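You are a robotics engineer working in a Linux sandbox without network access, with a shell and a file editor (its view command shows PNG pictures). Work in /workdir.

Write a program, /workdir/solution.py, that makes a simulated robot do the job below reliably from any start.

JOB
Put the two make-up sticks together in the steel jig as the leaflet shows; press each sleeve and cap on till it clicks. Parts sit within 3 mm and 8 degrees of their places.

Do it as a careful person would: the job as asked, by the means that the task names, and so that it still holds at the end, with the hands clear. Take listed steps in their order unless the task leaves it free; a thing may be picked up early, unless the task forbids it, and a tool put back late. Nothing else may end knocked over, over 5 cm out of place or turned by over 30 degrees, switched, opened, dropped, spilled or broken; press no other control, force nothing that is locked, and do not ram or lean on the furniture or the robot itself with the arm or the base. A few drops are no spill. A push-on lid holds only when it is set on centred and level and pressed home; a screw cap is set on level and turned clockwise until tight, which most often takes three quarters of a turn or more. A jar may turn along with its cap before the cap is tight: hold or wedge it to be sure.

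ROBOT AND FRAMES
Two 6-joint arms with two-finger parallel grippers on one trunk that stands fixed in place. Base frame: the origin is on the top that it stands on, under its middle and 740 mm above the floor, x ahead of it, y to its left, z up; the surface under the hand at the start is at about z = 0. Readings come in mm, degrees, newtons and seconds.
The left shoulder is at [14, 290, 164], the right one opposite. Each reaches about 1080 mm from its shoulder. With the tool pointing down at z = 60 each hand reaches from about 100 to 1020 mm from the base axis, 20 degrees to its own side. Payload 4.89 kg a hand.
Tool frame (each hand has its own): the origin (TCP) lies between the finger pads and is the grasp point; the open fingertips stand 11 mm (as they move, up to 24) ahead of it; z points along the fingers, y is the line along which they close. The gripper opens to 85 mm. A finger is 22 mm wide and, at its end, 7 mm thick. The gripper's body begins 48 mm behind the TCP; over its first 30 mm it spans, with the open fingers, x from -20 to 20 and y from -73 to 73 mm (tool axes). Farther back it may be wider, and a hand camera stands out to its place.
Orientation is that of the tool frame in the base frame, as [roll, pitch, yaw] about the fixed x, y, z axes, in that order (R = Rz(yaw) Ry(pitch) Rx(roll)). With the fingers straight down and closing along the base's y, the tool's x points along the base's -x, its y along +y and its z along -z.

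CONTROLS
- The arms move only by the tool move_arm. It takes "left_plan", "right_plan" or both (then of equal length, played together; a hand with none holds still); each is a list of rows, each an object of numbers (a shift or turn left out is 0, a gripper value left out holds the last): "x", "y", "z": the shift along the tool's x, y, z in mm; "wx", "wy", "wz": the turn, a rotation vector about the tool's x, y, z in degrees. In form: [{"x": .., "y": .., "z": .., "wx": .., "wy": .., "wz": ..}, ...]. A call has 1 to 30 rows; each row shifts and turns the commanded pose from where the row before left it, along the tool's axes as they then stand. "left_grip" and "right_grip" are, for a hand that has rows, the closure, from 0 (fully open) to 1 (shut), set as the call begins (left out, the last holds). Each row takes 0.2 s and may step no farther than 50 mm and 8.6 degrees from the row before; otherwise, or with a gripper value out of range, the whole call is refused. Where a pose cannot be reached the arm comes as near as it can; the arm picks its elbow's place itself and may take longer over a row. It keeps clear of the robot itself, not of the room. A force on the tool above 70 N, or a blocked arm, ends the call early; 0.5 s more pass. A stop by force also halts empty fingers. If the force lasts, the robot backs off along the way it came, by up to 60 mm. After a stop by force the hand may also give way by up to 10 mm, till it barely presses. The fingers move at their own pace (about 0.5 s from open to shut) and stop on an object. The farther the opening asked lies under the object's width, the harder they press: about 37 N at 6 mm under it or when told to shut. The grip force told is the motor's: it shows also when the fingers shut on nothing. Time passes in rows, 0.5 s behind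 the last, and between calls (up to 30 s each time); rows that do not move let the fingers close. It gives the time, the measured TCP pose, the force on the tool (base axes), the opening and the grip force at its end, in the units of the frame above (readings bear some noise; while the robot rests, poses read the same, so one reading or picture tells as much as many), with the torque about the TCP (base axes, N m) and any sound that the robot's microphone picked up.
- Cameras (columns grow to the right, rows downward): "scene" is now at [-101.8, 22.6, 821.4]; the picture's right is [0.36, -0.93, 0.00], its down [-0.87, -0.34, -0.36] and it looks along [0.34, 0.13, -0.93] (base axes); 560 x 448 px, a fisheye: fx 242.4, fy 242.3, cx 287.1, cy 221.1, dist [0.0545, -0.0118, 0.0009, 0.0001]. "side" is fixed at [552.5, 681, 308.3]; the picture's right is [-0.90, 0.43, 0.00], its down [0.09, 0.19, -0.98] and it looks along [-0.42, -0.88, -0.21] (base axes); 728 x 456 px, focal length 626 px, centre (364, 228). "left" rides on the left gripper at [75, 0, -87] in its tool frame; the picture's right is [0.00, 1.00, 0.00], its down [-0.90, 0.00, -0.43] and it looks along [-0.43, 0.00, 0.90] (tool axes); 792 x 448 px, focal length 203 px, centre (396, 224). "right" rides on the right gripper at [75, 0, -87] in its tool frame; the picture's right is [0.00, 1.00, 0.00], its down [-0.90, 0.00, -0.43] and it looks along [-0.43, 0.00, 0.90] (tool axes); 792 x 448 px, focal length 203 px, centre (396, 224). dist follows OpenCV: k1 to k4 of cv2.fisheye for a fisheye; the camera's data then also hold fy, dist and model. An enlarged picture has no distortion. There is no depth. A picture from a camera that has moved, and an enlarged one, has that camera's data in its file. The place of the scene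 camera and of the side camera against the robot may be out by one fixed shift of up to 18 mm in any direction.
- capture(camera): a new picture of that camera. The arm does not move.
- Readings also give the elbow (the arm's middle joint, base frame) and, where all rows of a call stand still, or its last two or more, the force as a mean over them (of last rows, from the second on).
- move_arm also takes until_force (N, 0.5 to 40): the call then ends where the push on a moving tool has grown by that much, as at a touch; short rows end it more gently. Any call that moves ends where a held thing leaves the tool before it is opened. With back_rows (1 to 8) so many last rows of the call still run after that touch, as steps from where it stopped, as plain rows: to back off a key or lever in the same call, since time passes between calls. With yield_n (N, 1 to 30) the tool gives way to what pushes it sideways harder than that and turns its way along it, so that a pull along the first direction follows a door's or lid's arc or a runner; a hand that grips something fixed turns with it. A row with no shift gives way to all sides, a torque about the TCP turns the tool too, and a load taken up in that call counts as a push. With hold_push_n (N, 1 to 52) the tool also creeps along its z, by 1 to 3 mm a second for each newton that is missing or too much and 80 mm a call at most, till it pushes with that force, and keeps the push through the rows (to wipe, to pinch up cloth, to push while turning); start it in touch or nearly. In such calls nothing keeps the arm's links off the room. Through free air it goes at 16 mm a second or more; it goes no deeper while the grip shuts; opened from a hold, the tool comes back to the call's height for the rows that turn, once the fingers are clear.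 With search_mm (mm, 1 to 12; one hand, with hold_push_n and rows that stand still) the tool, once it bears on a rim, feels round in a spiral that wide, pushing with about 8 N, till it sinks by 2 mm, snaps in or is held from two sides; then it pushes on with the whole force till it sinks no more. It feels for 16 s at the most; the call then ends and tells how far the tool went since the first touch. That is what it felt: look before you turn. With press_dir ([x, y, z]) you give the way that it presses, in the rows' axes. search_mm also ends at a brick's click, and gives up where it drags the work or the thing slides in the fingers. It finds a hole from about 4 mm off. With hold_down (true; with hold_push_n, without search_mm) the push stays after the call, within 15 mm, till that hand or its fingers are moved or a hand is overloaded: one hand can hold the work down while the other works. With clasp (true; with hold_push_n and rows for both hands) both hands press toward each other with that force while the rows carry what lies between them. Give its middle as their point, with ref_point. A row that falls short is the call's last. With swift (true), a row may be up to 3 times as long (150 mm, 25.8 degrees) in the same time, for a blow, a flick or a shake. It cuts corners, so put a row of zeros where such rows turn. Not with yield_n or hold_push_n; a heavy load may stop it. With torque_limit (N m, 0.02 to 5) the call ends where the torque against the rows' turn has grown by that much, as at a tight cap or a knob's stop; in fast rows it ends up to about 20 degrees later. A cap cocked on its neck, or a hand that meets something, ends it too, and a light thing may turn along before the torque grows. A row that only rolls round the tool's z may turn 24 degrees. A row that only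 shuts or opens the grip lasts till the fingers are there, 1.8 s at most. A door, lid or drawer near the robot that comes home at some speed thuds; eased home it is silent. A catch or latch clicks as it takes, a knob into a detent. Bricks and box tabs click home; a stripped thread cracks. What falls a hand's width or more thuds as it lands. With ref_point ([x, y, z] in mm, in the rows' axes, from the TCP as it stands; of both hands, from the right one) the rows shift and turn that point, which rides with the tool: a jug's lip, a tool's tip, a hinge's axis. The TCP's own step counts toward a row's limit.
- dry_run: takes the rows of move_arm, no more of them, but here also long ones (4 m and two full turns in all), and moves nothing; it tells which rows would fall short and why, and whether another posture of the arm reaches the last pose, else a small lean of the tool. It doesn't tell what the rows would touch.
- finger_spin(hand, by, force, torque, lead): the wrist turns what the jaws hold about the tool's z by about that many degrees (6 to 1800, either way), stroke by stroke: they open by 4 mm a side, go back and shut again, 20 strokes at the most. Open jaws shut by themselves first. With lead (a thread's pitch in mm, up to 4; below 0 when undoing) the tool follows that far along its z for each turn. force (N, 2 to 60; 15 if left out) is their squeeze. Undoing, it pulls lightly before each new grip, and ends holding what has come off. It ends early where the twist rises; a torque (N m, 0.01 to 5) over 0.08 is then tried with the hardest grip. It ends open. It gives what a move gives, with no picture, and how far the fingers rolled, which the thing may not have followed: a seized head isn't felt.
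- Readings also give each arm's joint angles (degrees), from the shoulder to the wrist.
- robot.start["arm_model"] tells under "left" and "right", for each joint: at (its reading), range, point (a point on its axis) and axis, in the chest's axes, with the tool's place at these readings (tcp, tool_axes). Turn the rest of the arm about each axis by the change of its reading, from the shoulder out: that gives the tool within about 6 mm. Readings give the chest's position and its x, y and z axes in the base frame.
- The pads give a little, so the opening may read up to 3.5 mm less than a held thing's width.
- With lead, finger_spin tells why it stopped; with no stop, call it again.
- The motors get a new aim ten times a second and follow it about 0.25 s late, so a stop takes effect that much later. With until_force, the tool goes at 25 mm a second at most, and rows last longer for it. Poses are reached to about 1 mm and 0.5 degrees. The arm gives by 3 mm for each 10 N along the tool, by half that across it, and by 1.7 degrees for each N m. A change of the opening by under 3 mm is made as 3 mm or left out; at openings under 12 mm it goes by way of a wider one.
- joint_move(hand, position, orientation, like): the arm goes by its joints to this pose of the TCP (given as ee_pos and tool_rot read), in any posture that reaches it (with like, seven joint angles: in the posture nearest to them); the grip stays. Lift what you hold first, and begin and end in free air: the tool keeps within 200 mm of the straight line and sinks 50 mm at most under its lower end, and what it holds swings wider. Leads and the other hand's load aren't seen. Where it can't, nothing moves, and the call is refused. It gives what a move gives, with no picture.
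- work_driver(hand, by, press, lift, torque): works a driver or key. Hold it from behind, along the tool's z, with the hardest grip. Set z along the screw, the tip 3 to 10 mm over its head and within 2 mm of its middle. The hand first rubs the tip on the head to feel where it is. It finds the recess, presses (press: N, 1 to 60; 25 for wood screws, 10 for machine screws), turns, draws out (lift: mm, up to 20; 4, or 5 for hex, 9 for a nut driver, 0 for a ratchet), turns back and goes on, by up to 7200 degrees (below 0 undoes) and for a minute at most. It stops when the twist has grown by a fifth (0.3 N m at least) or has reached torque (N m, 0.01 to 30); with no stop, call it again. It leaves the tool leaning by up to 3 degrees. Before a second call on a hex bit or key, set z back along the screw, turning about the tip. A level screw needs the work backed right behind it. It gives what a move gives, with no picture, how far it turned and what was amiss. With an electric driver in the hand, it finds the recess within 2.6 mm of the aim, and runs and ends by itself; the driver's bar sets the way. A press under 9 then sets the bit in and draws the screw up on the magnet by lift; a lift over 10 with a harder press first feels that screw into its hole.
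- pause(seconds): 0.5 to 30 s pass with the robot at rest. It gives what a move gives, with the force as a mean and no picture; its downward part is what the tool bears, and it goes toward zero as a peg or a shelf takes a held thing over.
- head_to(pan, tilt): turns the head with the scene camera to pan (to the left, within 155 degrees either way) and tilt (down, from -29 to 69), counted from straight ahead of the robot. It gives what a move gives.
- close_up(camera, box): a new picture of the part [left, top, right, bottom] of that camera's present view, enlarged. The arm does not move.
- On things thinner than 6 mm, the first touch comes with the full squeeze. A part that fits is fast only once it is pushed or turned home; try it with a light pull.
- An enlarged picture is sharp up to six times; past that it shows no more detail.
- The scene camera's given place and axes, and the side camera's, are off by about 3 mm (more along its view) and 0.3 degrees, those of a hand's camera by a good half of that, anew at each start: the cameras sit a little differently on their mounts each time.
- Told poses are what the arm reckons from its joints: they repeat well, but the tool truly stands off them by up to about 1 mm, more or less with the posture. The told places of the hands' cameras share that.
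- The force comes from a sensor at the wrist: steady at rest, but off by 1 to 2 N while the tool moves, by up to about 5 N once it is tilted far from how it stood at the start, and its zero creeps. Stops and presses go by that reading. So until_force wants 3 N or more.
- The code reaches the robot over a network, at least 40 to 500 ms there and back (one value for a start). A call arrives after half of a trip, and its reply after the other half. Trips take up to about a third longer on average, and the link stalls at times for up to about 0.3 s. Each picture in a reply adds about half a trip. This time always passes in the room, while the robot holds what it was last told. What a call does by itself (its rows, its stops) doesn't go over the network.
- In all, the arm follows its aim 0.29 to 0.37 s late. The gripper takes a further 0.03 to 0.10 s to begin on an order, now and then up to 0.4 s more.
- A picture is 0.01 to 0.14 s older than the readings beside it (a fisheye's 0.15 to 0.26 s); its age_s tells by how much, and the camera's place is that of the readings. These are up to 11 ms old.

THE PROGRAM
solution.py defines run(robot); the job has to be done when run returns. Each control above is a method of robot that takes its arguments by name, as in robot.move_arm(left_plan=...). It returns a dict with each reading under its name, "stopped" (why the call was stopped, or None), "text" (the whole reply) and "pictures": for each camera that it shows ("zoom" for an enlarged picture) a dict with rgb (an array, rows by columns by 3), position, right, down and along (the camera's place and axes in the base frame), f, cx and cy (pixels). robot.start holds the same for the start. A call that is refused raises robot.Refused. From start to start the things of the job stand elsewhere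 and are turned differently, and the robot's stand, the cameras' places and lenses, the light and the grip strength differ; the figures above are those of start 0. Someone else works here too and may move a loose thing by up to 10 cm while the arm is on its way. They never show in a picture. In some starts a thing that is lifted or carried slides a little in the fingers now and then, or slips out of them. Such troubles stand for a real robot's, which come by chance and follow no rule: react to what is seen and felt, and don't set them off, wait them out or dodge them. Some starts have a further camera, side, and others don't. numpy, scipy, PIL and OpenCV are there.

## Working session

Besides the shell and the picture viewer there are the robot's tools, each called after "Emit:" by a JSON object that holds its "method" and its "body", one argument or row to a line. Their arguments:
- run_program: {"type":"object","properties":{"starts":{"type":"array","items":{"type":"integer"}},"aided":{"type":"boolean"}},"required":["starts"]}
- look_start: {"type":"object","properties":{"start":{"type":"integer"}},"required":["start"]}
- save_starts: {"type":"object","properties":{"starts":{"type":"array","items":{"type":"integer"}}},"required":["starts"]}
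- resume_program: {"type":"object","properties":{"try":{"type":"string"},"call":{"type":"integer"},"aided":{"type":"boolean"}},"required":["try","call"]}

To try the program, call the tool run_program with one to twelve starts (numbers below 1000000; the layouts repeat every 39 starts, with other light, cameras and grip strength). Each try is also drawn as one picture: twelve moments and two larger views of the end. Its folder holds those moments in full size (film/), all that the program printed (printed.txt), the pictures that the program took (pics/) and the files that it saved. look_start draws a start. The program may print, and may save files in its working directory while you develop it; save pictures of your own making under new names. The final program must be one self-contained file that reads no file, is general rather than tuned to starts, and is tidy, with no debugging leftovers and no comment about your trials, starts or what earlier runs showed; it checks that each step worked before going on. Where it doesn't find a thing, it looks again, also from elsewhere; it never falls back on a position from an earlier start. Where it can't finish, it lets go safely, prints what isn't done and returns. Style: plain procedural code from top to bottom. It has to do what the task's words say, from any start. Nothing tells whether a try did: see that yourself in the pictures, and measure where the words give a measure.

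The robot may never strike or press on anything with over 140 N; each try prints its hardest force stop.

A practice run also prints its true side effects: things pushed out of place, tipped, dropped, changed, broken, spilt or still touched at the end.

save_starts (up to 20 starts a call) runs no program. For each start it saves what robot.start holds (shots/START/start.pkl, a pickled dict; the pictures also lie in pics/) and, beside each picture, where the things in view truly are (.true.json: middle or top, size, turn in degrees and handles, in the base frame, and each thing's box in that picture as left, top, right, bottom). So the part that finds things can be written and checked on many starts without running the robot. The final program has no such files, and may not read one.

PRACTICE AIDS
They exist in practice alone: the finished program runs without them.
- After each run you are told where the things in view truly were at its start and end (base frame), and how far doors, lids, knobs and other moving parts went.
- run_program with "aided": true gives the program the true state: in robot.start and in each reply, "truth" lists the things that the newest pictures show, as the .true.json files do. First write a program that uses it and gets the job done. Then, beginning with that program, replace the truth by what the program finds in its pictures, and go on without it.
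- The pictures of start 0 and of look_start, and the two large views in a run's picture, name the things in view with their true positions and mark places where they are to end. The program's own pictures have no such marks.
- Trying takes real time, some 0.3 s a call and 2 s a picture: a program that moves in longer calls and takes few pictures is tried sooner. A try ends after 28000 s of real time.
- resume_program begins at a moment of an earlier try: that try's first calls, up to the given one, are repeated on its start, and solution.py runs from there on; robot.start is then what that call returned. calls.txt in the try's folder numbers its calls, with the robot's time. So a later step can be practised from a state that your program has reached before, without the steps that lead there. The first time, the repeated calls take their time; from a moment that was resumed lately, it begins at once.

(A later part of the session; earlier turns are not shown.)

```bash
cd /workdir; sed -n 120,500p truth_tab.txt | cut -c1-130
```

```text
   slim gold sleeve     [199.0, -25.0, 19.0] [22.0, 22.0, 43.0] yaw 178.0 tilt 90 [8.0, 30.0] 
   steel jig            [286.0, -5.0, 18.0] [130.0, 56.0, 20.0] yaw -90.0 tilt 0 [8.0, 28.0] 
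   stick leaflet        [591.0, -19.0, 133.0] [420.0, 193.0, 265.0] yaw -92.0 tilt 0 [0.0, 265.0] 
   wide gold sleeve     [423.0, -271.0, 26.0] [29.0, 29.0, 35.0] yaw -174.0 tilt 0 [8.0, 43.0] 
== start 11 ['scene', 'right', 'left', 'side'] L [575.3, 214.9, 353.4] R [532.8, -175.5, 270.2] [-30.9, 65.9] [0.2, -0.1, 163.7]
   black stick cap      [437.0, 39.0, 21.0] [26.0, 26.0, 50.0] yaw -147.0 tilt 90 [7.0, 36.0] 
   black twist base     [313.0, 108.0, 18.0] [26.0, 26.0, 20.0] yaw 132.0 tilt 0 [8.0, 28.0] 
   blue work board      [316.0, -5.0, 7.0] [560.0, 280.0, 14.0] yaw -90.0 tilt 0 [0.0, 14.0] 
   blush refill         [195.0, -145.0, 32.0] [25.0, 25.0, 48.0] yaw -131.0 tilt 0 [8.0, 56.0] 
   foundation refill    [423.0, 98.0, 36.0] [18.0, 18.0, 56.0] yaw -28.0 tilt 0 [8.0, 64.0] 
   pink stick cap       [415.0, -201.0, 25.0] [34.0, 34.0, 42.0] yaw -140.0 tilt 90 [7.0, 43.0] 
   pink twist base      [187.0, -261.0, 18.0] [34.0, 34.0, 20.0] yaw -46.0 tilt 0 [8.0, 28.0] 
   slim gold sleeve     [341.0, 266.0, 19.0] [22.0, 22.0, 43.0] yaw 142.0 tilt 90 [7.0, 31.0] 
   steel jig            [286.0, -5.0, 18.0] [130.0, 56.0, 20.0] yaw -90.0 tilt 0 [8.0, 28.0] 
   stick leaflet        [590.0, 36.0, 133.0] [420.0, 193.0, 265.0] yaw -94.0 tilt 0 [0.0, 265.0] 
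   wide gold sleeve     [373.0, -55.0, 26.0] [29.0, 29.0, 35.0] yaw -3.0 tilt 0 [8.0, 43.0] 
== start 12 ['scene', 'right', 'left', 'side'] L [573.0, 457.7, 263.6] R [559.8, -36.5, 275.7] [20.8, 62.8] [0.1, 0.0, 163.9]
   black stick cap      [371.0, 221.0, 21.0] [26.0, 26.0, 50.0] yaw -178.0 tilt 90 [8.0, 34.0] 
   black twist base     [360.0, 332.0, 15.0] [26.0, 26.0, 20.0] yaw 165.0 tilt 42 [-3.0, 34.0] 
   blue work board      [316.0, 45.0, 7.0] [560.0, 280.0, 14.0] yaw -90.0 tilt 0 [0.0, 14.0] 
   blush refill         [144.0, -202.0, 12.0] [25.0, 25.0, 48.0] yaw -89.0 tilt 91 [-4.0, 28.0] 
   foundation refill    [287.0, 316.0, 36.0] [18.0, 18.0, 56.0] yaw 111.0 tilt 0 [8.0, 64.0] 
   pink stick cap       [414.0, -41.0, 25.0] [34.0, 34.0, 42.0] yaw 150.0 tilt 90 [8.0, 42.0] 
   pink twist base      [386.0, -225.0, 18.0] [34.0, 34.0, 20.0] yaw -152.0 tilt 0 [8.0, 28.0] 
   slim gold sleeve     [444.0, 231.0, 19.0] [22.0, 22.0, 43.0] yaw -175.0 tilt 90 [8.0, 30.0] 
   steel jig            [286.0, 45.0, 18.0] [130.0, 56.0, 20.0] yaw -90.0 tilt 0 [8.0, 28.0] 
   stick leaflet        [577.0, 11.0, 133.0] [420.0, 193.0, 265.0] yaw -91.0 tilt 0 [0.0, 265.0] 
   wide gold sleeve     [437.0, 165.0, 26.0] [29.0, 29.0, 35.0] yaw 75.0 tilt 0 [8.0, 43.0] 
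== start 13 ['scene', 'right', 'left', 'side'] L [474.8, 9.2, 283.0] R [529.9, -477.7, 289.0] [-15.8, 68.8] [0.2, -0.3, 164.1]
   black stick cap      [442.0, 83.0, 21.0] [26.0, 26.0, 50.0] yaw -133.0 tilt 90 [7.0, 36.0] 
   black twist base     [200.0, -99.0, 18.0] [26.0, 26.0, 20.0] yaw 133.0 tilt 0 [8.0, 28.0] 
   blue work board      [316.0, -105.0, 7.0] [560.0, 280.0, 14.0] yaw -90.0 tilt 0 [0.0, 14.0] 
   blush refill         [181.0, -360.0, 32.0] [25.0, 25.0, 48.0] yaw -45.0 tilt 0 [8.0, 56.0] 
   foundation refill    [140.0, 128.0, 28.0] [18.0, 18.0, 56.0] yaw -43.0 tilt 0 [0.0, 56.0] 
   pink stick cap       [354.0, -155.0, 25.0] [34.0, 34.0, 42.0] yaw 151.0 tilt 90 [8.0, 42.0] 
   pink twist base      [222.0, -194.0, 18.0] [34.0, 34.0, 20.0] yaw 88.0 tilt 0 [8.0, 28.0] 
   slim gold sleeve     [442.0, -142.0, 19.0] [22.0, 22.0, 43.0] yaw 155.0 tilt 90 [7.0, 31.0] 
   steel jig            [286.0, -105.0, 18.0] [130.0, 56.0, 20.0] yaw -90.0 tilt 0 [8.0, 28.0] 
   stick leaflet        [596.0, -115.0, 133.0] [420.0, 193.0, 265.0] yaw -87.0 tilt 0 [0.0, 265.0] 
   wide gold sleeve     [368.0, -22.0, 26.0] [29.0, 29.0, 35.0] yaw -105.0 tilt 0 [8.0, 43.0] 
== start 14 ['scene', 'right', 'left', 'side'] L [678.7, 298.8, 248.8] R [668.8, -335.0, 287.1] [31.7, 52.9] [-0.1, -0.2, 164.0]
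   black stick cap      [357.0, 95.0, 21.0] [26.0, 26.0, 50.0] yaw -77.0 tilt 90 [7.0, 36.0] 
   black twist base     [444.0, -106.0, 18.0] [26.0, 26.0, 20.0] yaw 89.0 tilt 0 [8.0, 28.0] 
   blush refill         [381.0, -261.0, 32.0] [25.0, 25.0, 48.0] yaw 142.0 tilt 0 [8.0, 56.0] 
   foundation refill    [181.0, 240.0, 36.0] [18.0, 18.0, 56.0] yaw -95.0 tilt 0 [8.0, 64.0] 
   pink stick cap       [196.0, -196.0, 25.0] [34.0, 34.0, 42.0] yaw -65.0 tilt 90 [7.0, 43.0] 
   pink twist base      [233.0, -290.0, 17.0] [34.0, 34.0, 20.0] yaw -84.0 tilt 33 [-1.0, 35.0] 
   slim gold sleeve     [407.0, 253.0, 19.0] [22.0, 22.0, 43.0] yaw 105.0 tilt 90 [7.0, 31.0] 
   stick leaflet        [595.0, 31.0, 133.0] [420.0, 193.0, 265.0] yaw -86.0 tilt 0 [0.0, 265.0] 
   wide gold sleeve     [207.0, 52.0, 26.0] [29.0, 29.0, 35.0] yaw 18.0 tilt 0 [8.0, 43.0] 
== start 15 ['scene', 'right', 'left', 'side'] L [601.3, 55.5, 268.4] R [593.4, -498.3, 257.9] [13.6, 67.4] [0.0, -0.1, 164.1]
   black stick cap      [200.0, -147.0, 21.0] [26.0, 26.0, 50.0] yaw -84.0 tilt 90 [8.0, 34.0] 
   black twist base     [299.0, 73.0, 18.0] [26.0, 26.0, 20.0] yaw 46.0 tilt 0 [8.0, 28.0] 
   blue work board      [316.0, -55.0, 7.0] [560.0, 280.0, 14.0] yaw -90.0 tilt 0 [0.0, 14.0] 
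   blush refill         [136.0, -287.0, 12.0] [25.0, 25.0, 48.0] yaw 93.0 tilt 90 [-2.0, 27.0] 
   foundation refill    [199.0, -72.0, 36.0] [18.0, 18.0, 56.0] yaw -63.0 tilt 0 [8.0, 64.0] 
   pink stick cap       [344.0, 24.0, 25.0] [34.0, 34.0, 42.0] yaw 98.0 tilt 90 [8.0, 42.0] 
   pink twist base      [257.0, -318.0, 18.0] [34.0, 34.0, 20.0] yaw -164.0 tilt 0 [8.0, 28.0] 
   slim gold sleeve     [197.0, 114.0, 19.0] [22.0, 22.0, 43.0] yaw -147.0 tilt 90 [8.0, 30.0] 
   steel jig            [286.0, -55.0, 18.0] [130.0, 56.0, 20.0] yaw -90.0 tilt 0 [8.0, 28.0] 
   stick leaflet        [583.0, -50.0, 133.0] [420.0, 193.0, 265.0] yaw -91.0 tilt 0 [0.0, 265.0] 
   wide gold sleeve     [363.0, -148.0, 26.0] [29.0, 29.0, 35.0] yaw -151.0 tilt 0 [8.0, 43.0] 
== start 16 ['scene', 'right', 'left', 'side'] L [577.6, 169.4, 255.7] R [460.3, -321.4, 281.4] [-5.2, 50.3] [0.2, 0.2, 163.9]
   black stick cap      [317.0, 132.0, 21.0] [26.0, 26.0, 50.0] yaw 118.0 tilt 90 [8.0, 34.0] 
   black twist base     [215.0, 94.0, 18.0] [26.0, 26.0, 20.0] yaw -16.0 tilt 0 [8.0, 28.0] 
   blush refill         [219.0, -265.0, 32.0] [25.0, 25.0, 48.0] yaw 83.0 tilt 0 [8.0, 56.0] 
   foundation refill    [109.0, 193.0, 36.0] [18.0, 18.0, 56.0] yaw 175.0 tilt 0 [8.0, 64.0] 
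   pink stick cap       [326.0, -196.0, 25.0] [34.0, 34.0, 42.0] yaw -17.0 tilt 90 [8.0, 42.0] 
   pink twist base      [305.0, -92.0, 18.0] [34.0, 34.0, 20.0] yaw -12.0 tilt 0 [8.0, 28.0] 
   slim gold sleeve     [342.0, 30.0, 19.0] [22.0, 22.0, 43.0] yaw -174.0 tilt 90 [8.0, 30.0] 
   stick leaflet        [497.0, 34.0, 133.0] [420.0, 193.0, 265.0] yaw -89.0 tilt 0 [0.0, 265.0] 
   wide gold sleeve     [301.0, -319.0, 15.0] [29.0, 29.0, 35.0] yaw -1.0 tilt 90 [-5.0, 35.0] 
== start 17 ['scene', 'right', 'left', 'side'] L [574.9, 259.9, 315.7] R [511.8, -230.0, 258.7] [-9.0, 68.8] [0.2, -0.0, 164.0]
   black stick cap      [373.0, 250.0, 21.0] [26.0, 26.0, 50.0] yaw -89.0 tilt 90 [8.0, 34.0] 
   black twist base     [175.0, -77.0, 18.0] [26.0, 26.0, 20.0] yaw -134.0 tilt 0 [8.0, 28.0] 
   blue work board      [266.0, 45.0, 7.0] [560.0, 280.0, 14.0] yaw -90.0 tilt 0 [0.0, 14.0] 
   blush refill         [367.0, -190.0, 32.0] [25.0, 25.0, 48.0] yaw -166.0 tilt 0 [8.0, 56.0] 
   foundation refill    [137.0, 248.0, 36.0] [18.0, 18.0, 56.0] yaw 162.0 tilt 0 [8.0, 64.0] 
   pink stick cap       [189.0, -255.0, 17.0] [34.0, 34.0, 42.0] yaw -11.0 tilt 90 [0.0, 34.0] 
   pink twist base      [120.0, -115.0, 16.0] [34.0, 34.0, 20.0] yaw -170.0 tilt 28 [-2.0, 34.0] 
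   slim gold sleeve     [350.0, 102.0, 19.0] [22.0, 22.0, 43.0] yaw 145.0 tilt 90 [8.0, 30.0] 
   stick leaflet        [536.0, 34.0, 133.0] [420.0, 193.0, 265.0] yaw -90.0 tilt 0 [0.0, 265.0] 
   wide gold sleeve     [394.0, 16.0, 26.0] [29.0, 29.0, 35.0] yaw -128.0 tilt 0 [8.0, 43.0] 
== start 18 ['scene', 'right', 'left', 'side'] L [474.6, 17.2, 273.5] R [441.4, -515.6, 274.2] [-17.2, 68.8] [-0.2, 0.1, 164.0]
   black stick cap      [193.0, 206.0, 21.0] [26.0, 26.0, 50.0] yaw 138.0 tilt 90 [8.0, 34.0] 
   black twist base     [307.0, 105.0, 18.0] [26.0, 26.0, 20.0] yaw -85.0 tilt 0 [8.0, 28.0] 
   blue work board      [216.0, -55.0, 7.0] [560.0, 280.0, 14.0] yaw -90.0 tilt 0 [0.0, 14.0] 
   blush refill         [323.0, -88.0, 32.0] [25.0, 25.0, 48.0] yaw 15.0 tilt 0 [8.0, 56.0] 
   foundation refill    [94.0, 114.0, 36.0] [18.0, 18.0, 56.0] yaw -180.0 tilt 0 [8.0, 64.0] 
   pink stick cap       [322.0, -193.0, 25.0] [34.0, 34.0, 42.0] yaw -116.0 tilt 90 [8.0, 42.0] 
   pink twist base      [303.0, -252.0, 18.0] [34.0, 34.0, 20.0] yaw 51.0 tilt 0 [8.0, 28.0] 
   slim gold sleeve     [328.0, -132.0, 19.0] [22.0, 22.0, 43.0] yaw 176.0 tilt 90 [8.0, 30.0] 
   steel jig            [186.0, -55.0, 18.0] [130.0, 56.0, 20.0] yaw -90.0 tilt 0 [8.0, 28.0] 
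   stick leaflet        [496.0, -98.0, 133.0] [420.0, 193.0, 265.0] yaw -91.0 tilt 0 [0.0, 265.0] 
   wide gold sleeve     [310.0, -314.0, 26.0] [29.0, 29.0, 35.0] yaw 10.0 tilt 0 [8.0, 43.0] 
== start 19 ['scene', 'right', 'left', 'side'] L [461.6, 487.6, 312.2] R [561.0, 9.2, 309.8] [31.3, 63.3] [-0.1, 0.2, 164.1]
   black stick cap      [302.0, 241.0, 21.0] [26.0, 26.0, 50.0] yaw 159.0 tilt 90 [8.0, 34.0] 
   black twist base     [243.0, 324.0, 18.0] [26.0, 26.0, 20.0] yaw -61.0 tilt 0 [8.0, 28.0] 
   blush refill         [124.0, 26.0, 32.0] [25.0, 25.0, 48.0] yaw 139.0 tilt 0 [8.0, 56.0] 
   foundation refill    [342.0, -24.0, 36.0] [18.0, 18.0, 56.0] yaw -138.0 tilt 0 [8.0, 64.0] 
   pink stick cap       [84.0, -118.0, 25.0] [34.0, 34.0, 42.0] yaw 161.0 tilt 90 [8.0, 42.0] 
   pink twist base      [272.0, -240.0, 17.0] [34.0, 34.0, 20.0] yaw 163.0 tilt 31 [-3.0, 36.0] 
   slim gold sleeve     [303.0, 310.0, 19.0] [22.0, 22.0, 43.0] yaw 169.0 tilt 90 [8.0, 30.0] 
   stick leaflet        [477.0, 12.0, 133.0] [420.0, 193.0, 265.0] yaw -88.0 tilt 0 [0.0, 265.0] 
   wide gold sleeve     [282.0, 170.0, 26.0] [29.0, 29.0, 35.0] yaw 104.0 tilt 0 [8.0, 43.0] 
== start 20 ['scene', 'right', 'left', 'side'] L [473.7, -31.5, 301.2] R [315.7, -464.8, 262.9] [-8.0, 68.8] [0.0, -0.0, 164.1]
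   black stick cap      [229.0, 271.0, 13.0] [26.0, 26.0, 50.0] yaw 116.0 tilt 90 [0.0, 26.0] 
   black twist base     [99.0, -80.0, 18.0] [26.0, 26.0, 20.0] yaw 149.0 tilt 0 [8.0, 28.0] 
   blue work board      [216.0, -55.0, 7.0] [560.0, 280.0, 14.0] yaw -90.0 tilt 0 [0.0, 14.0] 
   blush refill         [109.0, -150.0, 32.0] [25.0, 25.0, 48.0] yaw 119.0 tilt 0 [8.0, 56.0] 
   foundation refill    [118.0, 68.0, 36.0] [18.0, 18.0, 56.0] yaw -95.0 tilt 0 [8.0, 64.0] 
   pink stick cap       [240.0, -393.0, 17.0] [34.0, 34.0, 42.0] yaw -20.0 tilt 90 [0.0, 34.0] 
   pink twist base      [106.0, -245.0, 18.0] [34.0, 34.0, 20.0] yaw -118.0 tilt 0 [8.0, 28.0] 
   slim gold sleeve     [254.0, -218.0, 19.0] [22.0, 22.0, 43.0] yaw -178.0 tilt 90 [8.0, 30.0] 
   steel jig            [186.0, -55.0, 18.0] [130.0, 56.0, 20.0] yaw -90.0 tilt 0 [8.0, 28.0] 
   stick leaflet        [492.0, -49.0, 133.0] [420.0, 193.0, 265.0] yaw -87.0 tilt 0 [0.0, 265.0] 
   wide gold sleeve     [338.0, -166.0, 26.0] [29.0, 29.0, 35.0] yaw -171.0 tilt 0 [8.0, 43.0] 
== start 21 ['scene', 'right', 'left', 'side'] L [578.7, 363.1, 323.8] R [548.2, -122.1, 275.5] [33.9, 68.8] [-0.0, -0.2, 163.9]
   black stick cap      [214.0, 351.0, 21.0] [26.0, 26.0, 50.0] yaw 166.0 tilt 90 [8.0, 34.0] 
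   black twist base     [434.0, 326.0, 18.0] [26.0, 26.0, 20.0] yaw 77.0 tilt 0 [8.0, 28.0] 
   blue work board      [316.0, 95.0, 7.0] [560.0, 280.0, 14.0] yaw -90.0 tilt 0 [0.0, 14.0] 
   blush refill         [406.0, -181.0, 32.0] [25.0, 25.0, 48.0] yaw -30.0 tilt 0 [8.0, 56.0] 
   foundation refill    [140.0, 324.0, 9.0] [18.0, 18.0, 56.0] yaw 91.0 tilt 90 [-2.0, 19.0] 
   pink stick cap       [205.0, 16.0, 25.0] [34.0, 34.0, 42.0] yaw -72.0 tilt 90 [8.0, 42.0] 
   pink twist base      [267.0, -174.0, 18.0] [34.0, 34.0, 20.0] yaw -8.0 tilt 0 [8.0, 28.0] 
   slim gold sleeve     [426.0, 187.0, 19.0] [22.0, 22.0, 43.0] yaw 131.0 tilt 90 [8.0, 30.0] 
   steel jig            [286.0, 95.0, 18.0] [130.0, 56.0, 20.0] yaw -90.0 tilt 0 [8.0, 28.0] 
   stick leaflet        [579.0, 136.0, 133.0] [420.0, 193.0, 265.0] yaw -90.0 tilt 0 [0.0, 265.0] 
   wide gold sleeve     [415.0, -7.0, 26.0] [29.0, 29.0, 35.0] yaw -21.0 tilt 0 [8.0, 43.0] 
== start 22 ['scene', 'right', 'left', 'side'] L [522.5, 205.7, 283.3] R [513.2, -226.6, 341.5] [-31.6, 50.5] [-0.0, -0.2, 163.9]
   black stick cap      [154.0, 56.0, 21.0] [26.0, 26.0, 50.0] yaw -131.0 tilt 90 [7.0, 36.0] 
   black twist base     [315.0, 40.0, 18.0] [26.0, 26.0, 20.0] yaw 29.0 tilt 0 [8.0, 28.0] 
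   blush refill         [197.0, -329.0, 32.0] [25.0, 25.0, 48.0] yaw 143.0 tilt 0 [8.0, 56.0] 
   foundation refill    [317.0, 196.0, 36.0] [18.0, 18.0, 56.0] yaw -4.0 tilt 0 [8.0, 64.0] 
   pink stick cap       [173.0, -114.0, 25.0] [34.0, 34.0, 42.0] yaw 166.0 tilt 90 [7.0, 42.0] 
   pink twist base      [325.0, -220.0, 18.0] [34.0, 34.0, 20.0] yaw 172.0 tilt 0 [8.0, 28.0] 
   slim gold sleeve     [194.0, 239.0, 16.0] [22.0, 22.0, 43.0] yaw 63.0 tilt 76 [-2.0, 34.0] 
   stick leaflet        [545.0, -102.0, 133.0] [420.0, 193.0, 265.0] yaw -89.0 tilt 0 [0.0, 265.0] 
   wide gold sleeve     [391.0, -139.0, 26.0] [29.0, 29.0, 35.0] yaw 37.0 tilt 0 [8.0, 43.0] 
== start 23 ['scene', 'right', 'left', 'side'] L [465.3, 94.7, 357.2] R [558.0, -468.9, 290.8] [7.5, 68.8] [0.1, 0.1, 163.9]
   black stick cap      [349.0, 99.0, 21.0] [26.0, 26.0, 50.0] yaw -17.0 tilt 90 [8.0, 34.0] 
   black twist base     [117.0, -132.0, 15.0] [26.0, 26.0, 20.0] yaw 48.0 tilt 29 [-3.0, 32.0] 
   blue work board      [266.0, -55.0, 7.0] [560.0, 280.0, 14.0] yaw -90.0 tilt 0 [0.0, 14.0] 
   blush refill         [297.0, -328.0, 32.0] [25.0, 25.0, 48.0] yaw 96.0 tilt 0 [8.0, 56.0] 
   foundation refill    [362.0, 186.0, 36.0] [18.0, 18.0, 56.0] yaw 50.0 tilt 0 [8.0, 64.0] 
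   pink stick cap       [150.0, -81.0, 25.0] [34.0, 34.0, 42.0] yaw 4.0 tilt 90 [8.0, 42.0] 
   pink twist base      [318.0, 17.0, 18.0] [34.0, 34.0, 20.0] yaw 110.0 tilt 0 [8.0, 28.0] 
   slim gold sleeve     [258.0, 145.0, 19.0] [22.0, 22.0, 43.0] yaw 167.0 tilt 90 [8.0, 30.0] 
   steel jig            [236.0, -55.0, 18.0] [130.0, 56.0, 20.0] yaw -90.0 tilt 0 [8.0, 28.0] 
   stick leaflet        [539.0, -96.0, 133.0] [420.0, 193.0, 265.0] yaw -85.0 tilt 0 [0.0, 265.0] 
   wide gold sleeve     [384.0, -306.0, 26.0] [29.0, 29.0, 35.0] yaw 115.0 tilt 0 [8.0, 43.0] 
== start 24 ['scene', 'right', 'left', 'side'] L [532.8, 176.7, 271.8] R [508.3, -237.3, 315.2] [9.9, 54.3] [0.2, -0.0, 163.9]
   black stick cap      [347.0, 102.0, 21.0] [26.0, 26.0, 50.0] yaw -49.0 tilt 90 [8.0, 34.0] 
< truncated lines 154-170 >
... 90 [8.0, 42.0] 
   pink twist base      [360.0, -292.0, 16.0] [34.0, 34.0, 20.0] yaw 80.0 tilt 26 [-2.0, 33.0] 
   slim gold sleeve     [177.0, -123.0, 19.0] [22.0, 22.0, 43.0] yaw 164.0 tilt 90 [8.0, 30.0] 
   steel jig            [286.0, -5.0, 18.0] [130.0, 56.0, 20.0] yaw -90.0 tilt 0 [8.0, 28.0] 
   stick leaflet        [594.0, 29.0, 133.0] [420.0, 193.0, 265.0] yaw -93.0 tilt 0 [0.0, 265.0] 
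   wide gold sleeve     [405.0, -198.0, 26.0] [29.0, 29.0, 35.0] yaw 144.0 tilt 0 [8.0, 43.0] 
== start 26 ['scene', 'right', 'left', 'side'] L [483.8, 283.7, 347.3] R [602.3, -152.0, 290.9] [-26.7, 68.8] [-0.1, 0.1, 164.0]
   black stick cap      [295.0, 170.0, 21.0] [26.0, 26.0, 50.0] yaw -19.0 tilt 90 [5.0, 38.0] 
   black twist base     [179.0, 156.0, 18.0] [26.0, 26.0, 20.0] yaw 53.0 tilt 0 [8.0, 28.0] 
   blue work board      [316.0, -55.0, 7.0] [560.0, 280.0, 14.0] yaw -90.0 tilt 0 [0.0, 14.0] 
   blush refill         [399.0, -231.0, 32.0] [25.0, 25.0, 48.0] yaw 120.0 tilt 0 [8.0, 56.0] 
   foundation refill    [319.0, 264.0, 9.0] [18.0, 18.0, 56.0] yaw 5.0 tilt 90 [-2.0, 19.0] 
   pink stick cap       [327.0, -366.0, 17.0] [34.0, 34.0, 42.0] yaw 29.0 tilt 90 [0.0, 34.0] 
   pink twist base      [214.0, -119.0, 18.0] [34.0, 34.0, 20.0] yaw 27.0 tilt 0 [8.0, 28.0] 
   slim gold sleeve     [179.0, 205.0, 19.0] [22.0, 22.0, 43.0] yaw 117.0 tilt 90 [7.0, 31.0] 
   steel jig            [286.0, -55.0, 18.0] [130.0, 56.0, 20.0] yaw -90.0 tilt 0 [8.0, 28.0] 
   stick leaflet        [581.0, -78.0, 133.0] [420.0, 193.0, 265.0] yaw -93.0 tilt 0 [0.0, 265.0] 
   wide gold sleeve     [308.0, 47.0, 26.0] [29.0, 29.0, 35.0] yaw -63.0 tilt 0 [8.0, 43.0] 
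== start 27 ['scene', 'right', 'left', 'side'] L [582.3, 123.4, 319.5] R [615.3, -466.7, 326.7] [-31.4, 61.1] [-0.1, -0.1, 164.0]
   black stick cap      [90.0, 213.0, 13.0] [26.0, 26.0, 50.0] yaw -165.0 tilt 90 [-4.0, 31.0] 
   black twist base     [159.0, 229.0, 18.0] [26.0, 26.0, 20.0] yaw 174.0 tilt 0 [8.0, 28.0] 
   blush refill         [381.0, -222.0, 32.0] [25.0, 25.0, 48.0] yaw -76.0 tilt 0 [8.0, 56.0] 
   foundation refill    [335.0, 305.0, 9.0] [18.0, 18.0, 56.0] yaw -4.0 tilt 90 [-2.0, 19.0] 
   pink stick cap       [336.0, -137.0, 25.0] [34.0, 34.0, 42.0] yaw -19.0 tilt 90 [7.0, 43.0] 
   pink twist base      [316.0, -277.0, 18.0] [34.0, 34.0, 20.0] yaw -110.0 tilt 0 [8.0, 28.0] 
   slim gold sleeve     [345.0, 124.0, 19.0] [22.0, 22.0, 43.0] yaw 139.0 tilt 90 [7.0, 31.0] 
   stick leaflet        [534.0, 11.0, 133.0] [420.0, 193.0, 265.0] yaw -86.0 tilt 0 [0.0, 265.0] 
   wide gold sleeve     [177.0, -270.0, 26.0] [29.0, 29.0, 35.0] yaw -101.0 tilt 0 [8.0, 43.0] 
== start 28 ['scene', 'right', 'left', 'side'] L [548.3, 238.4, 266.7] R [528.7, -187.4, 288.1] [-7.0, 57.9] [0.1, 0.0, 164.0]
   black stick cap      [321.0, 130.0, 21.0] [26.0, 26.0, 50.0] yaw 41.0 tilt 90 [8.0, 34.0] 
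   black twist base     [438.0, 136.0, 18.0] [26.0, 26.0, 20.0] yaw -133.0 tilt 0 [8.0, 28.0] 
   blue work board      [316.0, -105.0, 7.0] [560.0, 280.0, 14.0] yaw -90.0 tilt 0 [0.0, 14.0] 
   blush refill         [415.0, -216.0, 32.0] [25.0, 25.0, 48.0] yaw 153.0 tilt 0 [8.0, 56.0] 
   foundation refill    [252.0, 158.0, 36.0] [18.0, 18.0, 56.0] yaw -119.0 tilt 0 [8.0, 64.0] 
   pink stick cap       [312.0, -7.0, 25.0] [34.0, 34.0, 42.0] yaw 169.0 tilt 90 [8.0, 42.0] 
   pink twist base      [194.0, -236.0, 18.0] [34.0, 34.0, 20.0] yaw -144.0 tilt 0 [8.0, 28.0] 
   slim gold sleeve     [384.0, 175.0, 19.0] [22.0, 22.0, 43.0] yaw 133.0 tilt 90 [8.0, 30.0] 
   steel jig            [286.0, -105.0, 18.0] [130.0, 56.0, 20.0] yaw -90.0 tilt 0 [8.0, 28.0] 
   stick leaflet        [582.0, -147.0, 133.0] [420.0, 193.0, 265.0] yaw -92.0 tilt 0 [0.0, 265.0] 
   wide gold sleeve     [365.0, -28.0, 26.0] [29.0, 29.0, 35.0] yaw -62.0 tilt 0 [8.0, 43.0] 
== start 29 ['scene', 'right', 'left', 'side'] L [583.9, 342.8, 266.8] R [550.4, -108.5, 264.0] [-0.1, 51.3] [-0.2, -0.0, 163.9]
   black stick cap      [377.0, -74.0, 21.0] [26.0, 26.0, 50.0] yaw 57.0 tilt 90 [8.0, 34.0] 
   black twist base     [436.0, 187.0, 18.0] [26.0, 26.0, 20.0] yaw 123.0 tilt 0 [8.0, 28.0] 
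   blue work board      [316.0, -5.0, 7.0] [560.0, 280.0, 14.0] yaw -90.0 tilt 0 [0.0, 14.0] 
   blush refill         [365.0, -270.0, 32.0] [25.0, 25.0, 48.0] yaw -62.0 tilt 0 [8.0, 56.0] 
   foundation refill    [402.0, 99.0, 36.0] [18.0, 18.0, 56.0] yaw 69.0 tilt 0 [8.0, 64.0] 
   pink stick cap       [442.0, -117.0, 25.0] [34.0, 34.0, 42.0] yaw -97.0 tilt 90 [8.0, 42.0] 
   pink twist base      [270.0, -292.0, 16.0] [34.0, 34.0, 20.0] yaw -42.0 tilt 25 [-4.0, 35.0] 
   slim gold sleeve     [220.0, 245.0, 19.0] [22.0, 22.0, 43.0] yaw -177.0 tilt 90 [8.0, 30.0] 
   steel jig            [286.0, -5.0, 18.0] [130.0, 56.0, 20.0] yaw -90.0 tilt 0 [8.0, 28.0] 
   stick leaflet        [589.0, 37.0, 133.0] [420.0, 193.0, 265.0] yaw -90.0 tilt 0 [0.0, 265.0] 
   wide gold sleeve     [204.0, 84.0, 26.0] [29.0, 29.0, 35.0] yaw 5.0 tilt 0 [8.0, 43.0] 
== start 30 ['scene', 'right', 'left', 'side'] L [567.1, 287.7, 351.7] R [604.8, -207.9, 278.4] [0.8, 68.0] [0.2, 0.0, 164.0]
   black stick cap      [393.0, -47.0, 21.0] [26.0, 26.0, 50.0] yaw -162.0 tilt 90 [8.0, 34.0] 
   black twist base     [63.0, -170.0, 10.0] [26.0, 26.0, 20.0] yaw 71.0 tilt 0 [0.0, 20.0] 
   blush refill         [264.0, -325.0, 32.0] [25.0, 25.0, 48.0] yaw 157.0 tilt 0 [8.0, 56.0] 
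   foundation refill    [222.0, 200.0, 36.0] [18.0, 18.0, 56.0] yaw 82.0 tilt 0 [8.0, 64.0] 
   pink stick cap       [359.0, -298.0, 25.0] [34.0, 34.0, 42.0] yaw 122.0 tilt 90 [8.0, 42.0] 
   pink twist base      [382.0, 15.0, 18.0] [34.0, 34.0, 20.0] yaw 9.0 tilt 0 [8.0, 28.0] 
   slim gold sleeve     [307.0, 191.0, 19.0] [22.0, 22.0, 43.0] yaw 112.0 tilt 90 [8.0, 30.0] 
   stick leaflet        [528.0, -55.0, 133.0] [420.0, 193.0, 265.0] yaw -90.0 tilt 0 [0.0, 265.0] 
   wide gold sleeve     [379.0, 104.0, 26.0] [29.0, 29.0, 35.0] yaw 81.0 tilt 0 [8.0, 43.0] 
== start 31 ['scene', 'right', 'left', 'side'] L [581.0, 332.3, 258.8] R [612.2, -264.2, 290.2] [44.5, 68.8] [-0.0, -0.1, 163.9]
   black stick cap      [340.0, 265.0, 21.0] [26.0, 26.0, 50.0] yaw -41.0 tilt 90 [8.0, 34.0] 
   black twist base     [378.0, 143.0, 18.0] [26.0, 26.0, 20.0] yaw -130.0 tilt 0 [8.0, 28.0] 
   blush refill         [131.0, -34.0, 32.0] [25.0, 25.0, 48.0] yaw 58.0 tilt 0 [8.0, 56.0] 
   foundation refill    [142.0, 253.0, 36.0] [18.0, 18.0, 56.0] yaw -55.0 tilt 0 [8.0, 64.0] 
   pink stick cap       [385.0, -159.0, 25.0] [34.0, 34.0, 42.0] yaw -68.0 tilt 90 [8.0, 42.0] 
   pink twist base      [350.0, -102.0, 18.0] [34.0, 34.0, 20.0] yaw -165.0 tilt 0 [8.0, 28.0] 
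   slim gold sleeve     [367.0, 97.0, 19.0] [22.0, 22.0, 43.0] yaw -178.0 tilt 90 [8.0, 30.0] 
   stick leaflet        [543.0, 40.0, 133.0] [420.0, 193.0, 265.0] yaw -87.0 tilt 0 [0.0, 265.0] 
   wide gold sleeve     [345.0, -42.0, 26.0] [29.0, 29.0, 35.0] yaw -91.0 tilt 0 [8.0, 43.0] 
== start 32 ['scene', 'right', 'left', 'side'] L [660.7, 410.7, 297.4] R [545.6, -132.0, 341.4] [-25.4, 57.9] [0.0, -0.0, 163.8]
   black stick cap      [214.0, 189.0, 21.0] [26.0, 26.0, 50.0] yaw 70.0 tilt 90 [8.0, 34.0] 
   black twist base     [215.0, 260.0, 18.0] [26.0, 26.0, 20.0] yaw 119.0 tilt 0 [8.0, 28.0] 
   blue work board      [316.0, -5.0, 7.0] [560.0, 280.0, 14.0] yaw -90.0 tilt 0 [0.0, 14.0] 
   blush refill         [281.0, -282.0, 32.0] [25.0, 25.0, 48.0] yaw 66.0 tilt 0 [8.0, 56.0] 
   foundation refill    [444.0, 166.0, 36.0] [18.0, 18.0, 56.0] yaw -128.0 tilt 0 [8.0, 64.0] 
   pink stick cap       [221.0, -185.0, 25.0] [34.0, 34.0, 42.0] yaw 137.0 tilt 90 [8.0, 42.0] 
   pink twist base      [402.0, -252.0, 18.0] [34.0, 34.0, 20.0] yaw -18.0 tilt 0 [8.0, 28.0] 
   slim gold sleeve     [303.0, 229.0, 19.0] [22.0, 22.0, 43.0] yaw 143.0 tilt 90 [8.0, 30.0] 
   steel jig            [286.0, -5.0, 18.0] [130.0, 56.0, 20.0] yaw -90.0 tilt 0 [8.0, 28.0] 
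   stick leaflet        [590.0, -53.0, 133.0] [420.0, 193.0, 265.0] yaw -89.0 tilt 0 [0.0, 265.0] 
   wide gold sleeve     [374.0, 83.0, 26.0] [29.0, 29.0, 35.0] yaw 93.0 tilt 0 [8.0, 43.0] 
== start 33 ['scene', 'right', 'left', 'side'] L [546.0, 130.7, 250.3] R [458.8, -323.2, 279.3] [-7.3, 45.4] [-0.2, -0.0, 163.9]
   black stick cap      [322.0, -142.0, 21.0] [26.0, 26.0, 50.0] yaw -167.0 tilt 90 [8.0, 34.0] 
   black twist base     [387.0, -133.0, 18.0] [26.0, 26.0, 20.0] yaw 150.0 tilt 0 [8.0, 28.0] 
   blue work board      [266.0, -55.0, 7.0] [560.0, 280.0, 14.0] yaw -90.0 tilt 0 [0.0, 14.0] 
   blush refill         [381.0, -308.0, 32.0] [25.0, 25.0, 48.0] yaw 155.0 tilt 0 [8.0, 56.0] 
   foundation refill    [176.0, 216.0, 36.0] [18.0, 18.0, 56.0] yaw 117.0 tilt 0 [8.0, 64.0] 
   pink stick cap       [306.0, -368.0, 17.0] [34.0, 34.0, 42.0] yaw -89.0 tilt 90 [-4.0, 38.0] 
   pink twist base      [162.0, -198.0, 18.0] [34.0, 34.0, 20.0] yaw 28.0 tilt 0 [8.0, 28.0] 
   slim gold sleeve     [159.0, 47.0, 19.0] [22.0, 22.0, 43.0] yaw -166.0 tilt 90 [8.0, 30.0] 
   steel jig            [236.0, -55.0, 18.0] [130.0, 56.0, 20.0] yaw -90.0 tilt 0 [8.0, 28.0] 
   stick leaflet        [533.0, -52.0, 133.0] [420.0, 193.0, 265.0] yaw -90.0 tilt 0 [0.0, 265.0] 
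   wide gold sleeve     [331.0, 24.0, 26.0] [29.0, 29.0, 35.0] yaw 41.0 tilt 0 [8.0, 43.0] 
== start 34 ['scene', 'right', 'left', 'side'] L [670.0, 295.1, 277.6] R [613.9, -245.1, 295.1] [15.5, 62.8] [0.2, -0.0, 164.1]
   black stick cap      [190.0, 73.0, 21.0] [26.0, 26.0, 50.0] yaw -110.0 tilt 90 [8.0, 34.0] 
   black twist base     [294.0, 13.0, 18.0] [26.0, 26.0, 20.0] yaw -54.0 tilt 0 [8.0, 28.0] 
   blue work board      [316.0, -105.0, 7.0] [560.0, 280.0, 14.0] yaw -90.0 tilt 0 [0.0, 14.0] 
   blush refill         [426.0, -337.0, 32.0] [25.0, 25.0, 48.0] yaw -163.0 tilt 0 [8.0, 56.0] 
   foundation refill    [413.0, 23.0, 36.0] [18.0, 18.0, 56.0] yaw -75.0 tilt 0 [8.0, 64.0] 
   pink stick cap       [444.0, -160.0, 25.0] [34.0, 34.0, 42.0] yaw -65.0 tilt 90 [8.0, 42.0] 
   pink twist base      [376.0, -38.0, 18.0] [34.0, 34.0, 20.0] yaw 119.0 tilt 0 [8.0, 28.0] 
   slim gold sleeve     [406.0, 162.0, 19.0] [22.0, 22.0, 43.0] yaw -177.0 tilt 90 [8.0, 30.0] 
   stick leaflet        [585.0, -81.0, 133.0] [420.0, 193.0, 265.0] yaw -92.0 tilt 0 [0.0, 265.0] 
   wide gold sleeve     [221.0, -114.0, 26.0] [29.0, 29.0, 35.0] yaw -64.0 tilt 0 [8.0, 43.0] 
== start 35 ['scene', 'right', 'left', 'side'] L [560.7, 18.5, 349.6] R [518.1, -386.6, 358.7] [15.6, 49.1] [-0.0, 0.0, 163.9]
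   black stick cap      [293.0, 217.0, 21.0] [26.0, 26.0, 50.0] yaw 45.0 tilt 90 [7.0, 36.0] 
   black twist base     [263.0, -226.0, 18.0] [26.0, 26.0, 20.0] yaw 2.0 tilt 0 [8.0, 28.0] 
   blue work board      [316.0, -55.0, 7.0] [560.0, 280.0, 14.0] yaw -90.0 tilt 0 [0.0, 14.0] 
   blush refill         [409.0, 19.0, 32.0] [25.0, 25.0, 48.0] yaw -155.0 tilt 0 [8.0, 56.0] 
   foundation refill    [269.0, 252.0, 28.0] [18.0, 18.0, 56.0] yaw -175.0 tilt 0 [0.0, 56.0] 
   pink stick cap       [408.0, -158.0, 25.0] [34.0, 34.0, 42.0] yaw -137.0 tilt 90 [7.0, 43.0] 
   pink twist base      [439.0, -95.0, 18.0] [34.0, 34.0, 20.0] yaw -109.0 tilt 0 [8.0, 28.0] 
   slim gold sleeve     [392.0, 90.0, 19.0] [22.0, 22.0, 43.0] yaw 134.0 tilt 90 [7.0, 31.0] 
   steel jig            [286.0, -55.0, 18.0] [130.0, 56.0, 20.0] yaw -90.0 tilt 0 [8.0, 28.0] 
   stick leaflet        [578.0, -70.0, 133.0] [420.0, 193.0, 265.0] yaw -89.0 tilt 0 [0.0, 265.0] 
   wide gold sleeve     [400.0, -241.0, 26.0] [29.0, 29.0, 35.0] yaw -41.0 tilt 0 [8.0, 43.0] 
== start 36 ['scene', 'right', 'left', 'side'] L [474.2, -27.5, 292.1] R [534.3, -586.4, 317.1] [2.9, 68.8] [0.1, -0.0, 163.9]
   black stick cap      [385.0, 29.0, 21.0] [26.0, 26.0, 50.0] yaw 123.0 tilt 90 [8.0, 34.0] 
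   black twist base     [165.0, 70.0, 14.0] [26.0, 26.0, 20.0] yaw -2.0 tilt 24 [-1.0, 29.0] 
   blue work board      [316.0, -105.0, 7.0] [560.0, 280.0, 14.0] yaw -90.0 tilt 0 [0.0, 14.0] 
   blush refill         [145.0, -215.0, 12.0] [25.0, 25.0, 48.0] yaw 90.0 tilt 90 [-5.0, 30.0] 
   foundation refill    [211.0, 84.0, 36.0] [18.0, 18.0, 56.0] yaw 75.0 tilt 0 [8.0, 64.0] 
   pink stick cap       [391.0, -186.0, 25.0] [34.0, 34.0, 42.0] yaw -153.0 tilt 90 [8.0, 42.0] 
   pink twist base      [207.0, -144.0, 18.0] [34.0, 34.0, 20.0] yaw 62.0 tilt 0 [8.0, 28.0] 
   slim gold sleeve     [404.0, -37.0, 19.0] [22.0, 22.0, 43.0] yaw -150.0 tilt 90 [8.0, 30.0] 
   steel jig            [286.0, -105.0, 18.0] [130.0, 56.0, 20.0] yaw -90.0 tilt 0 [8.0, 28.0] 
   stick leaflet        [585.0, -125.0, 133.0] [420.0, 193.0, 265.0] yaw -92.0 tilt 0 [0.0, 265.0] 
   wide gold sleeve     [203.0, -357.0, 26.0] [29.0, 29.0, 35.0] yaw 155.0 tilt 0 [8.0, 43.0] 
== start 37 ['scene', 'right', 'left', 'side'] L [557.1, 66.4, 269.9] R [647.6, -478.9, 329.9] [26.4, 68.8] [0.1, -0.1, 164.0]
   black stick cap      [306.0, 135.0, 21.0] [26.0, 26.0, 50.0] yaw 149.0 tilt 90 [8.0, 34.0] 
   black twist base     [190.0, -108.0, 18.0] [26.0, 26.0, 20.0] yaw 96.0 tilt 0 [8.0, 28.0] 
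   blue work board      [316.0, -5.0, 7.0] [560.0, 280.0, 14.0] yaw -90.0 tilt 0 [0.0, 14.0] 
   blush refill         [299.0, -274.0, 32.0] [25.0, 25.0, 48.0] yaw 95.0 tilt 0 [8.0, 56.0] 
   foundation refill    [207.0, 272.0, 36.0] [18.0, 18.0, 56.0] yaw 50.0 tilt 0 [8.0, 64.0] 
   pink stick cap       [405.0, -264.0, 25.0] [34.0, 34.0, 42.0] yaw -118.0 tilt 90 [8.0, 42.0] 
   pink twist base      [179.0, -239.0, 18.0] [34.0, 34.0, 20.0] yaw 45.0 tilt 0 [8.0, 28.0] 
   slim gold sleeve     [262.0, 165.0, 19.0] [22.0, 22.0, 43.0] yaw 53.0 tilt 90 [7.0, 31.0] 
   steel jig            [286.0, -5.0, 18.0] [130.0, 56.0, 20.0] yaw -90.0 tilt 0 [8.0, 28.0] 
   stick leaflet        [573.0, 27.0, 133.0] [420.0, 193.0, 265.0] yaw -90.0 tilt 0 [0.0, 265.0] 
   wide gold sleeve     [414.0, -205.0, 26.0] [29.0, 29.0, 35.0] yaw -33.0 tilt 0 [8.0, 43.0] 
== start 38 ['scene', 'right', 'left', 'side'] L [475.2, 298.5, 327.8] R [545.8, -130.6, 318.7] [19.3, 54.7] [0.0, -0.1, 164.0]
   black stick cap      [319.0, 48.0, 21.0] [26.0, 26.0, 50.0] yaw 165.0 tilt 90 [8.0, 34.0] 
   black twist base     [135.0, 234.0, 18.0] [26.0, 26.0, 20.0] yaw 179.0 tilt 0 [8.0, 28.0] 
   blue work board      [266.0, -5.0, 7.0] [560.0, 280.0, 14.0] yaw -90.0 tilt 0 [0.0, 14.0] 
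   blush refill         [371.0, -141.0, 32.0] [25.0, 25.0, 48.0] yaw -34.0 tilt 0 [8.0, 56.0] 
   foundation refill    [210.0, 264.0, 36.0] [18.0, 18.0, 56.0] yaw 31.0 tilt 0 [8.0, 64.0] 
   pink stick cap       [121.0, -86.0, 25.0] [34.0, 34.0, 42.0] yaw -117.0 tilt 90 [8.0, 42.0] 
   pink twist base      [387.0, -63.0, 18.0] [34.0, 34.0, 20.0] yaw 46.0 tilt 0 [8.0, 28.0] 
   slim gold sleeve     [261.0, 293.0, 15.0] [22.0, 22.0, 43.0] yaw 67.0 tilt 78 [-1.0, 32.0] 
   stick leaflet        [545.0, -28.0, 133.0] [420.0, 193.0, 265.0] yaw -87.0 tilt 0 [0.0, 265.0] 
   wide gold sleeve     [260.0, -142.0, 26.0] [29.0, 29.0, 35.0] yaw -16.0 tilt 0 [8.0, 43.0] 
```

```bash
cd /workdir; cat > solution.py <<'E'
import numpy as np, pickle
from scipy.spatial.transform import Rotation as Rot
from PIL import Image
def run(robot):
    s=robot.start
    r=robot.close_up(camera="scene", box=[330,85,470,205])
    print(r["text"]); print({k:v for k,v in r["pictures"]["zoom"].items() if k!='rgb'}, r["pictures"]["zoom"]["rgb"].shape)
    r=robot.close_up(camera="scene", box=[260,150,450,290])
    # right hand looks at leaflet
    R=Rot.from_euler('xyz',[180,0,0],degrees=True)
    for o,p in (([180,-35,0],[330,-150,230]),):
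        try:
            r=robot.joint_move(hand="right",position=p,orientation=o)
            print(r["text"])
        except robot.Refused as e: print("refused",e)
    r=robot.capture(camera="right")
    print(r["text"])
    r=robot.close_up(camera="right", box=[200,0,600,260])
    print({k:v for k,v in r["pictures"]["zoom"].items() if k!='rgb'}, r["pictures"]["zoom"]["rgb"].shape)
    r=robot.move_arm(right_plan=[{"z":-5}])
    print(r["text"], list(r["pictures"]), list(r))
E
```

```text
(no output)
```

Emit:
{"method": "run_program", "body": {
  "starts": [0]
}}

```text
start 0: the program ran to its end; ended at 5 s after 6 calls; force stops 0; side effects: none; picture: runs/003_start0/film.png
truly, at the start (base frame, mm): black twist base middle [282.0, 174.0, 18.0], turned 121.0 degrees; foundation refill middle [314.0, 240.0, 28.0], turned -88.0 degrees; pink twist base middle [371.0, -437.0, 10.0], turned -48.0 degrees; blush refill middle [192.0, -193.0, 32.0], turned 95.0 degrees; slim gold sleeve middle [436.0, 129.0, 19.0], turned 160.0 degrees; black stick cap middle [410.0, 48.0, 21.0], turned 116.0 degrees; wide gold sleeve middle [223.0, -258.0, 26.0], turned -112.0 degrees; pink stick cap middle [209.0, -354.0, 25.0], turned -117.0 degrees; stick leaflet middle [597.0, -154.0, 133.0], turned -94.0 degrees; blue work board middle [316.0, -105.0, 7.0], turned -90.0 degrees; steel jig middle [286.0, -105.0, 18.0], turned -90.0 degrees
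truly, at the end (base frame, mm): black twist base middle [282.0, 174.0, 18.0], turned 121.0 degrees; foundation refill middle [314.0, 240.0, 28.0], turned -88.0 degrees; pink twist base middle [371.0, -437.0, 10.0], turned -48.0 degrees; blush refill middle [192.0, -193.0, 32.0], turned 95.0 degrees; slim gold sleeve middle [436.0, 129.0, 19.0], turned 160.0 degrees; black stick cap middle [410.0, 48.0, 21.0], turned 116.0 degrees; wide gold sleeve middle [223.0, -258.0, 26.0], turned -112.0 degrees; pink stick cap middle [209.0, -354.0, 25.0], turned -117.0 degrees; steel jig middle [286.0, -105.0, 18.0], turned -90.0 degrees; blue work board middle [316.0, -105.0, 7.0], turned -90.0 degrees; stick leaflet middle [597.0, -154.0, 133.0], turned -94.0 degrees
2.73 times; it has an f, cx and cy of its own
{'position': array([-101.8,   22.7,  821.4]), 'right': array([ 0.3628, -0.9319,  0.    ]), 'down': array([-0.8685, -0.3381, -0.3624]), 'along': array([ 0.3377,  0.1315, -0.932 ]), 'f': 661.9, 'cx': -118.4, 'cy': 554.4, 'age_s': 0.183} (560, 560, 3)
time: 3.6
left_ee_pos: [551.4, 104.5, 253.7]
left_tool_rot: [180.0, 0.0, -180.0]
left_ft_force: [0.1, 0.1, -0.5]
left_ft_torque: [0.0, 0.02, 0.0]
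left_width: 85.1
left_gripper_force: 0.0
left_joint angles: [19.4, 11.6, 0.0, 90.8, 102.4, 90.0, 19.5]
left_elbow: [139.0, 384.9, 580.1]
right_ee_pos: [330.4, -149.9, 230.1]
right_tool_rot: [180.0, -35.2, 0.2]
right_ft_force: [0.3, -1.3, 0.6]
right_ft_torque: [0.16, 0.05, 0.11]
right_width: 85.1
right_gripper_force: 0.1
right_joint angles: [37.6, -23.6, 0.0, 140.0, 145.7, 110.6, -148.0]
right_elbow: [-79.0, -518.0, 553.0]
chest position: [0.1, 0.1, 164.1]
chest axes: [[1.0, 0.0, 0.0], [0.0, 1.0, 0.0], [0.0, 0.0, 1.0]]
head pan, tilt: [21.3, 68.8]
taken
{'position': array([ 341.3, -151.1,  344.5]), 'right': array([ 2.4e-03, -1.0e+00, -3.0e-04]), 'down': array([-0.9858, -0.0024, -0.1677]), 'along': array([ 1.677e-01,  7.000e-04, -9.858e-01]), 'f': 349.2, 'cx': 389.1, 'cy': 386.0, 'age_s': 0.038} (448, 792, 3)
time: 4.8
left_ee_pos: [551.5, 104.5, 253.7]
left_tool_rot: [180.0, 0.0, -180.0]
left_ft_force: [0.2, -0.2, 0.2]
left_ft_torque: [0.03, 0.03, 0.0]
left_width: 85.1
left_gripper_force: 0.1
left_joint angles: [19.4, 11.6, 0.0, 90.8, 102.4, 90.0, 19.5]
left_elbow: [139.0, 384.9, 580.1]
right_ee_pos: [326.9, -150.2, 234.3]
right_tool_rot: [-179.9, -35.2, 0.0]
right_ft_force: [0.1, -0.9, 0.5]
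right_ft_torque: [0.11, 0.02, 0.08]
right_width: 85.1
right_gripper_force: 0.1
right_joint angles: [38.0, -24.4, 0.0, 139.7, 144.5, 110.7, -147.5]
right_elbow: [-81.9, -522.0, 551.1]
right joints allow a turn about the tool's z of: [320.0, -20.0]
chest position: [0.1, 0.1, 164.1]
chest axes: [[1.0, 0.0, 0.0], [0.0, 1.0, 0.0], [0.0, 0.0, 1.0]]
head pan, tilt: [21.3, 68.8] [] ['stopped', 'text', 'time', 'left_ee_pos', 'left_tool_rot', 'left_ft_force', 'left_ft_torque', 'left_width', 'left_gripper_force', 'left_joint angles', 'left_elbow', 'right_ee_pos', 'right_tool_rot', 'right_ft_force', 'right_ft_torque', 'right_width', 'right_gripper_force', 'right_joint angles', 'right_elbow', "right joints allow a turn about the tool's z of", 'chest position', 'chest axes', 'head pan, tilt', 'pictures']
```

```bash
cd /workdir; ls -R runs/003_start0; cat runs/003_start0/calls.txt; python3 -c "
from PIL import Image
import glob
fs=sorted(glob.glob('runs/003_start0/pics/*.png')); print(fs)
"
```

```text
runs/003_start0:
calls.txt
film
film.png
pics
printed.txt
solution.py

runs/003_start0/film:
00_0s.png
01_0s.png
02_0s.png
03_0s.png
04_0s.png
05_0s.png
06_5s.png
07_5s.png
08_5s.png
09_5s.png
10_5s.png
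11_5s.png

runs/003_start0/pics:
000_left.json
000_left.png
000_right.json
000_right.png
000_scene.json
000_scene.png
000_side.json
000_side.png
001_zoom.json
001_zoom.png
002_zoom.json
002_zoom.png
004_right.json
004_right.png
005_zoom.json
005_zoom.png
1 0.1 s close_up
2 0.2 s close_up
3 3.6 s joint_move
4 3.7 s capture
5 3.8 s close_up
6 4.8 s move_arm
['runs/003_start0/pics/000_left.png', 'runs/003_start0/pics/000_right.png', 'runs/003_start0/pics/000_scene.png', 'runs/003_start0/pics/000_side.png', 'runs/003_start0/pics/001_zoom.png', 'runs/003_start0/pics/002_zoom.png', 'runs/003_start0/pics/004_right.png', 'runs/003_start0/pics/005_zoom.png']
```

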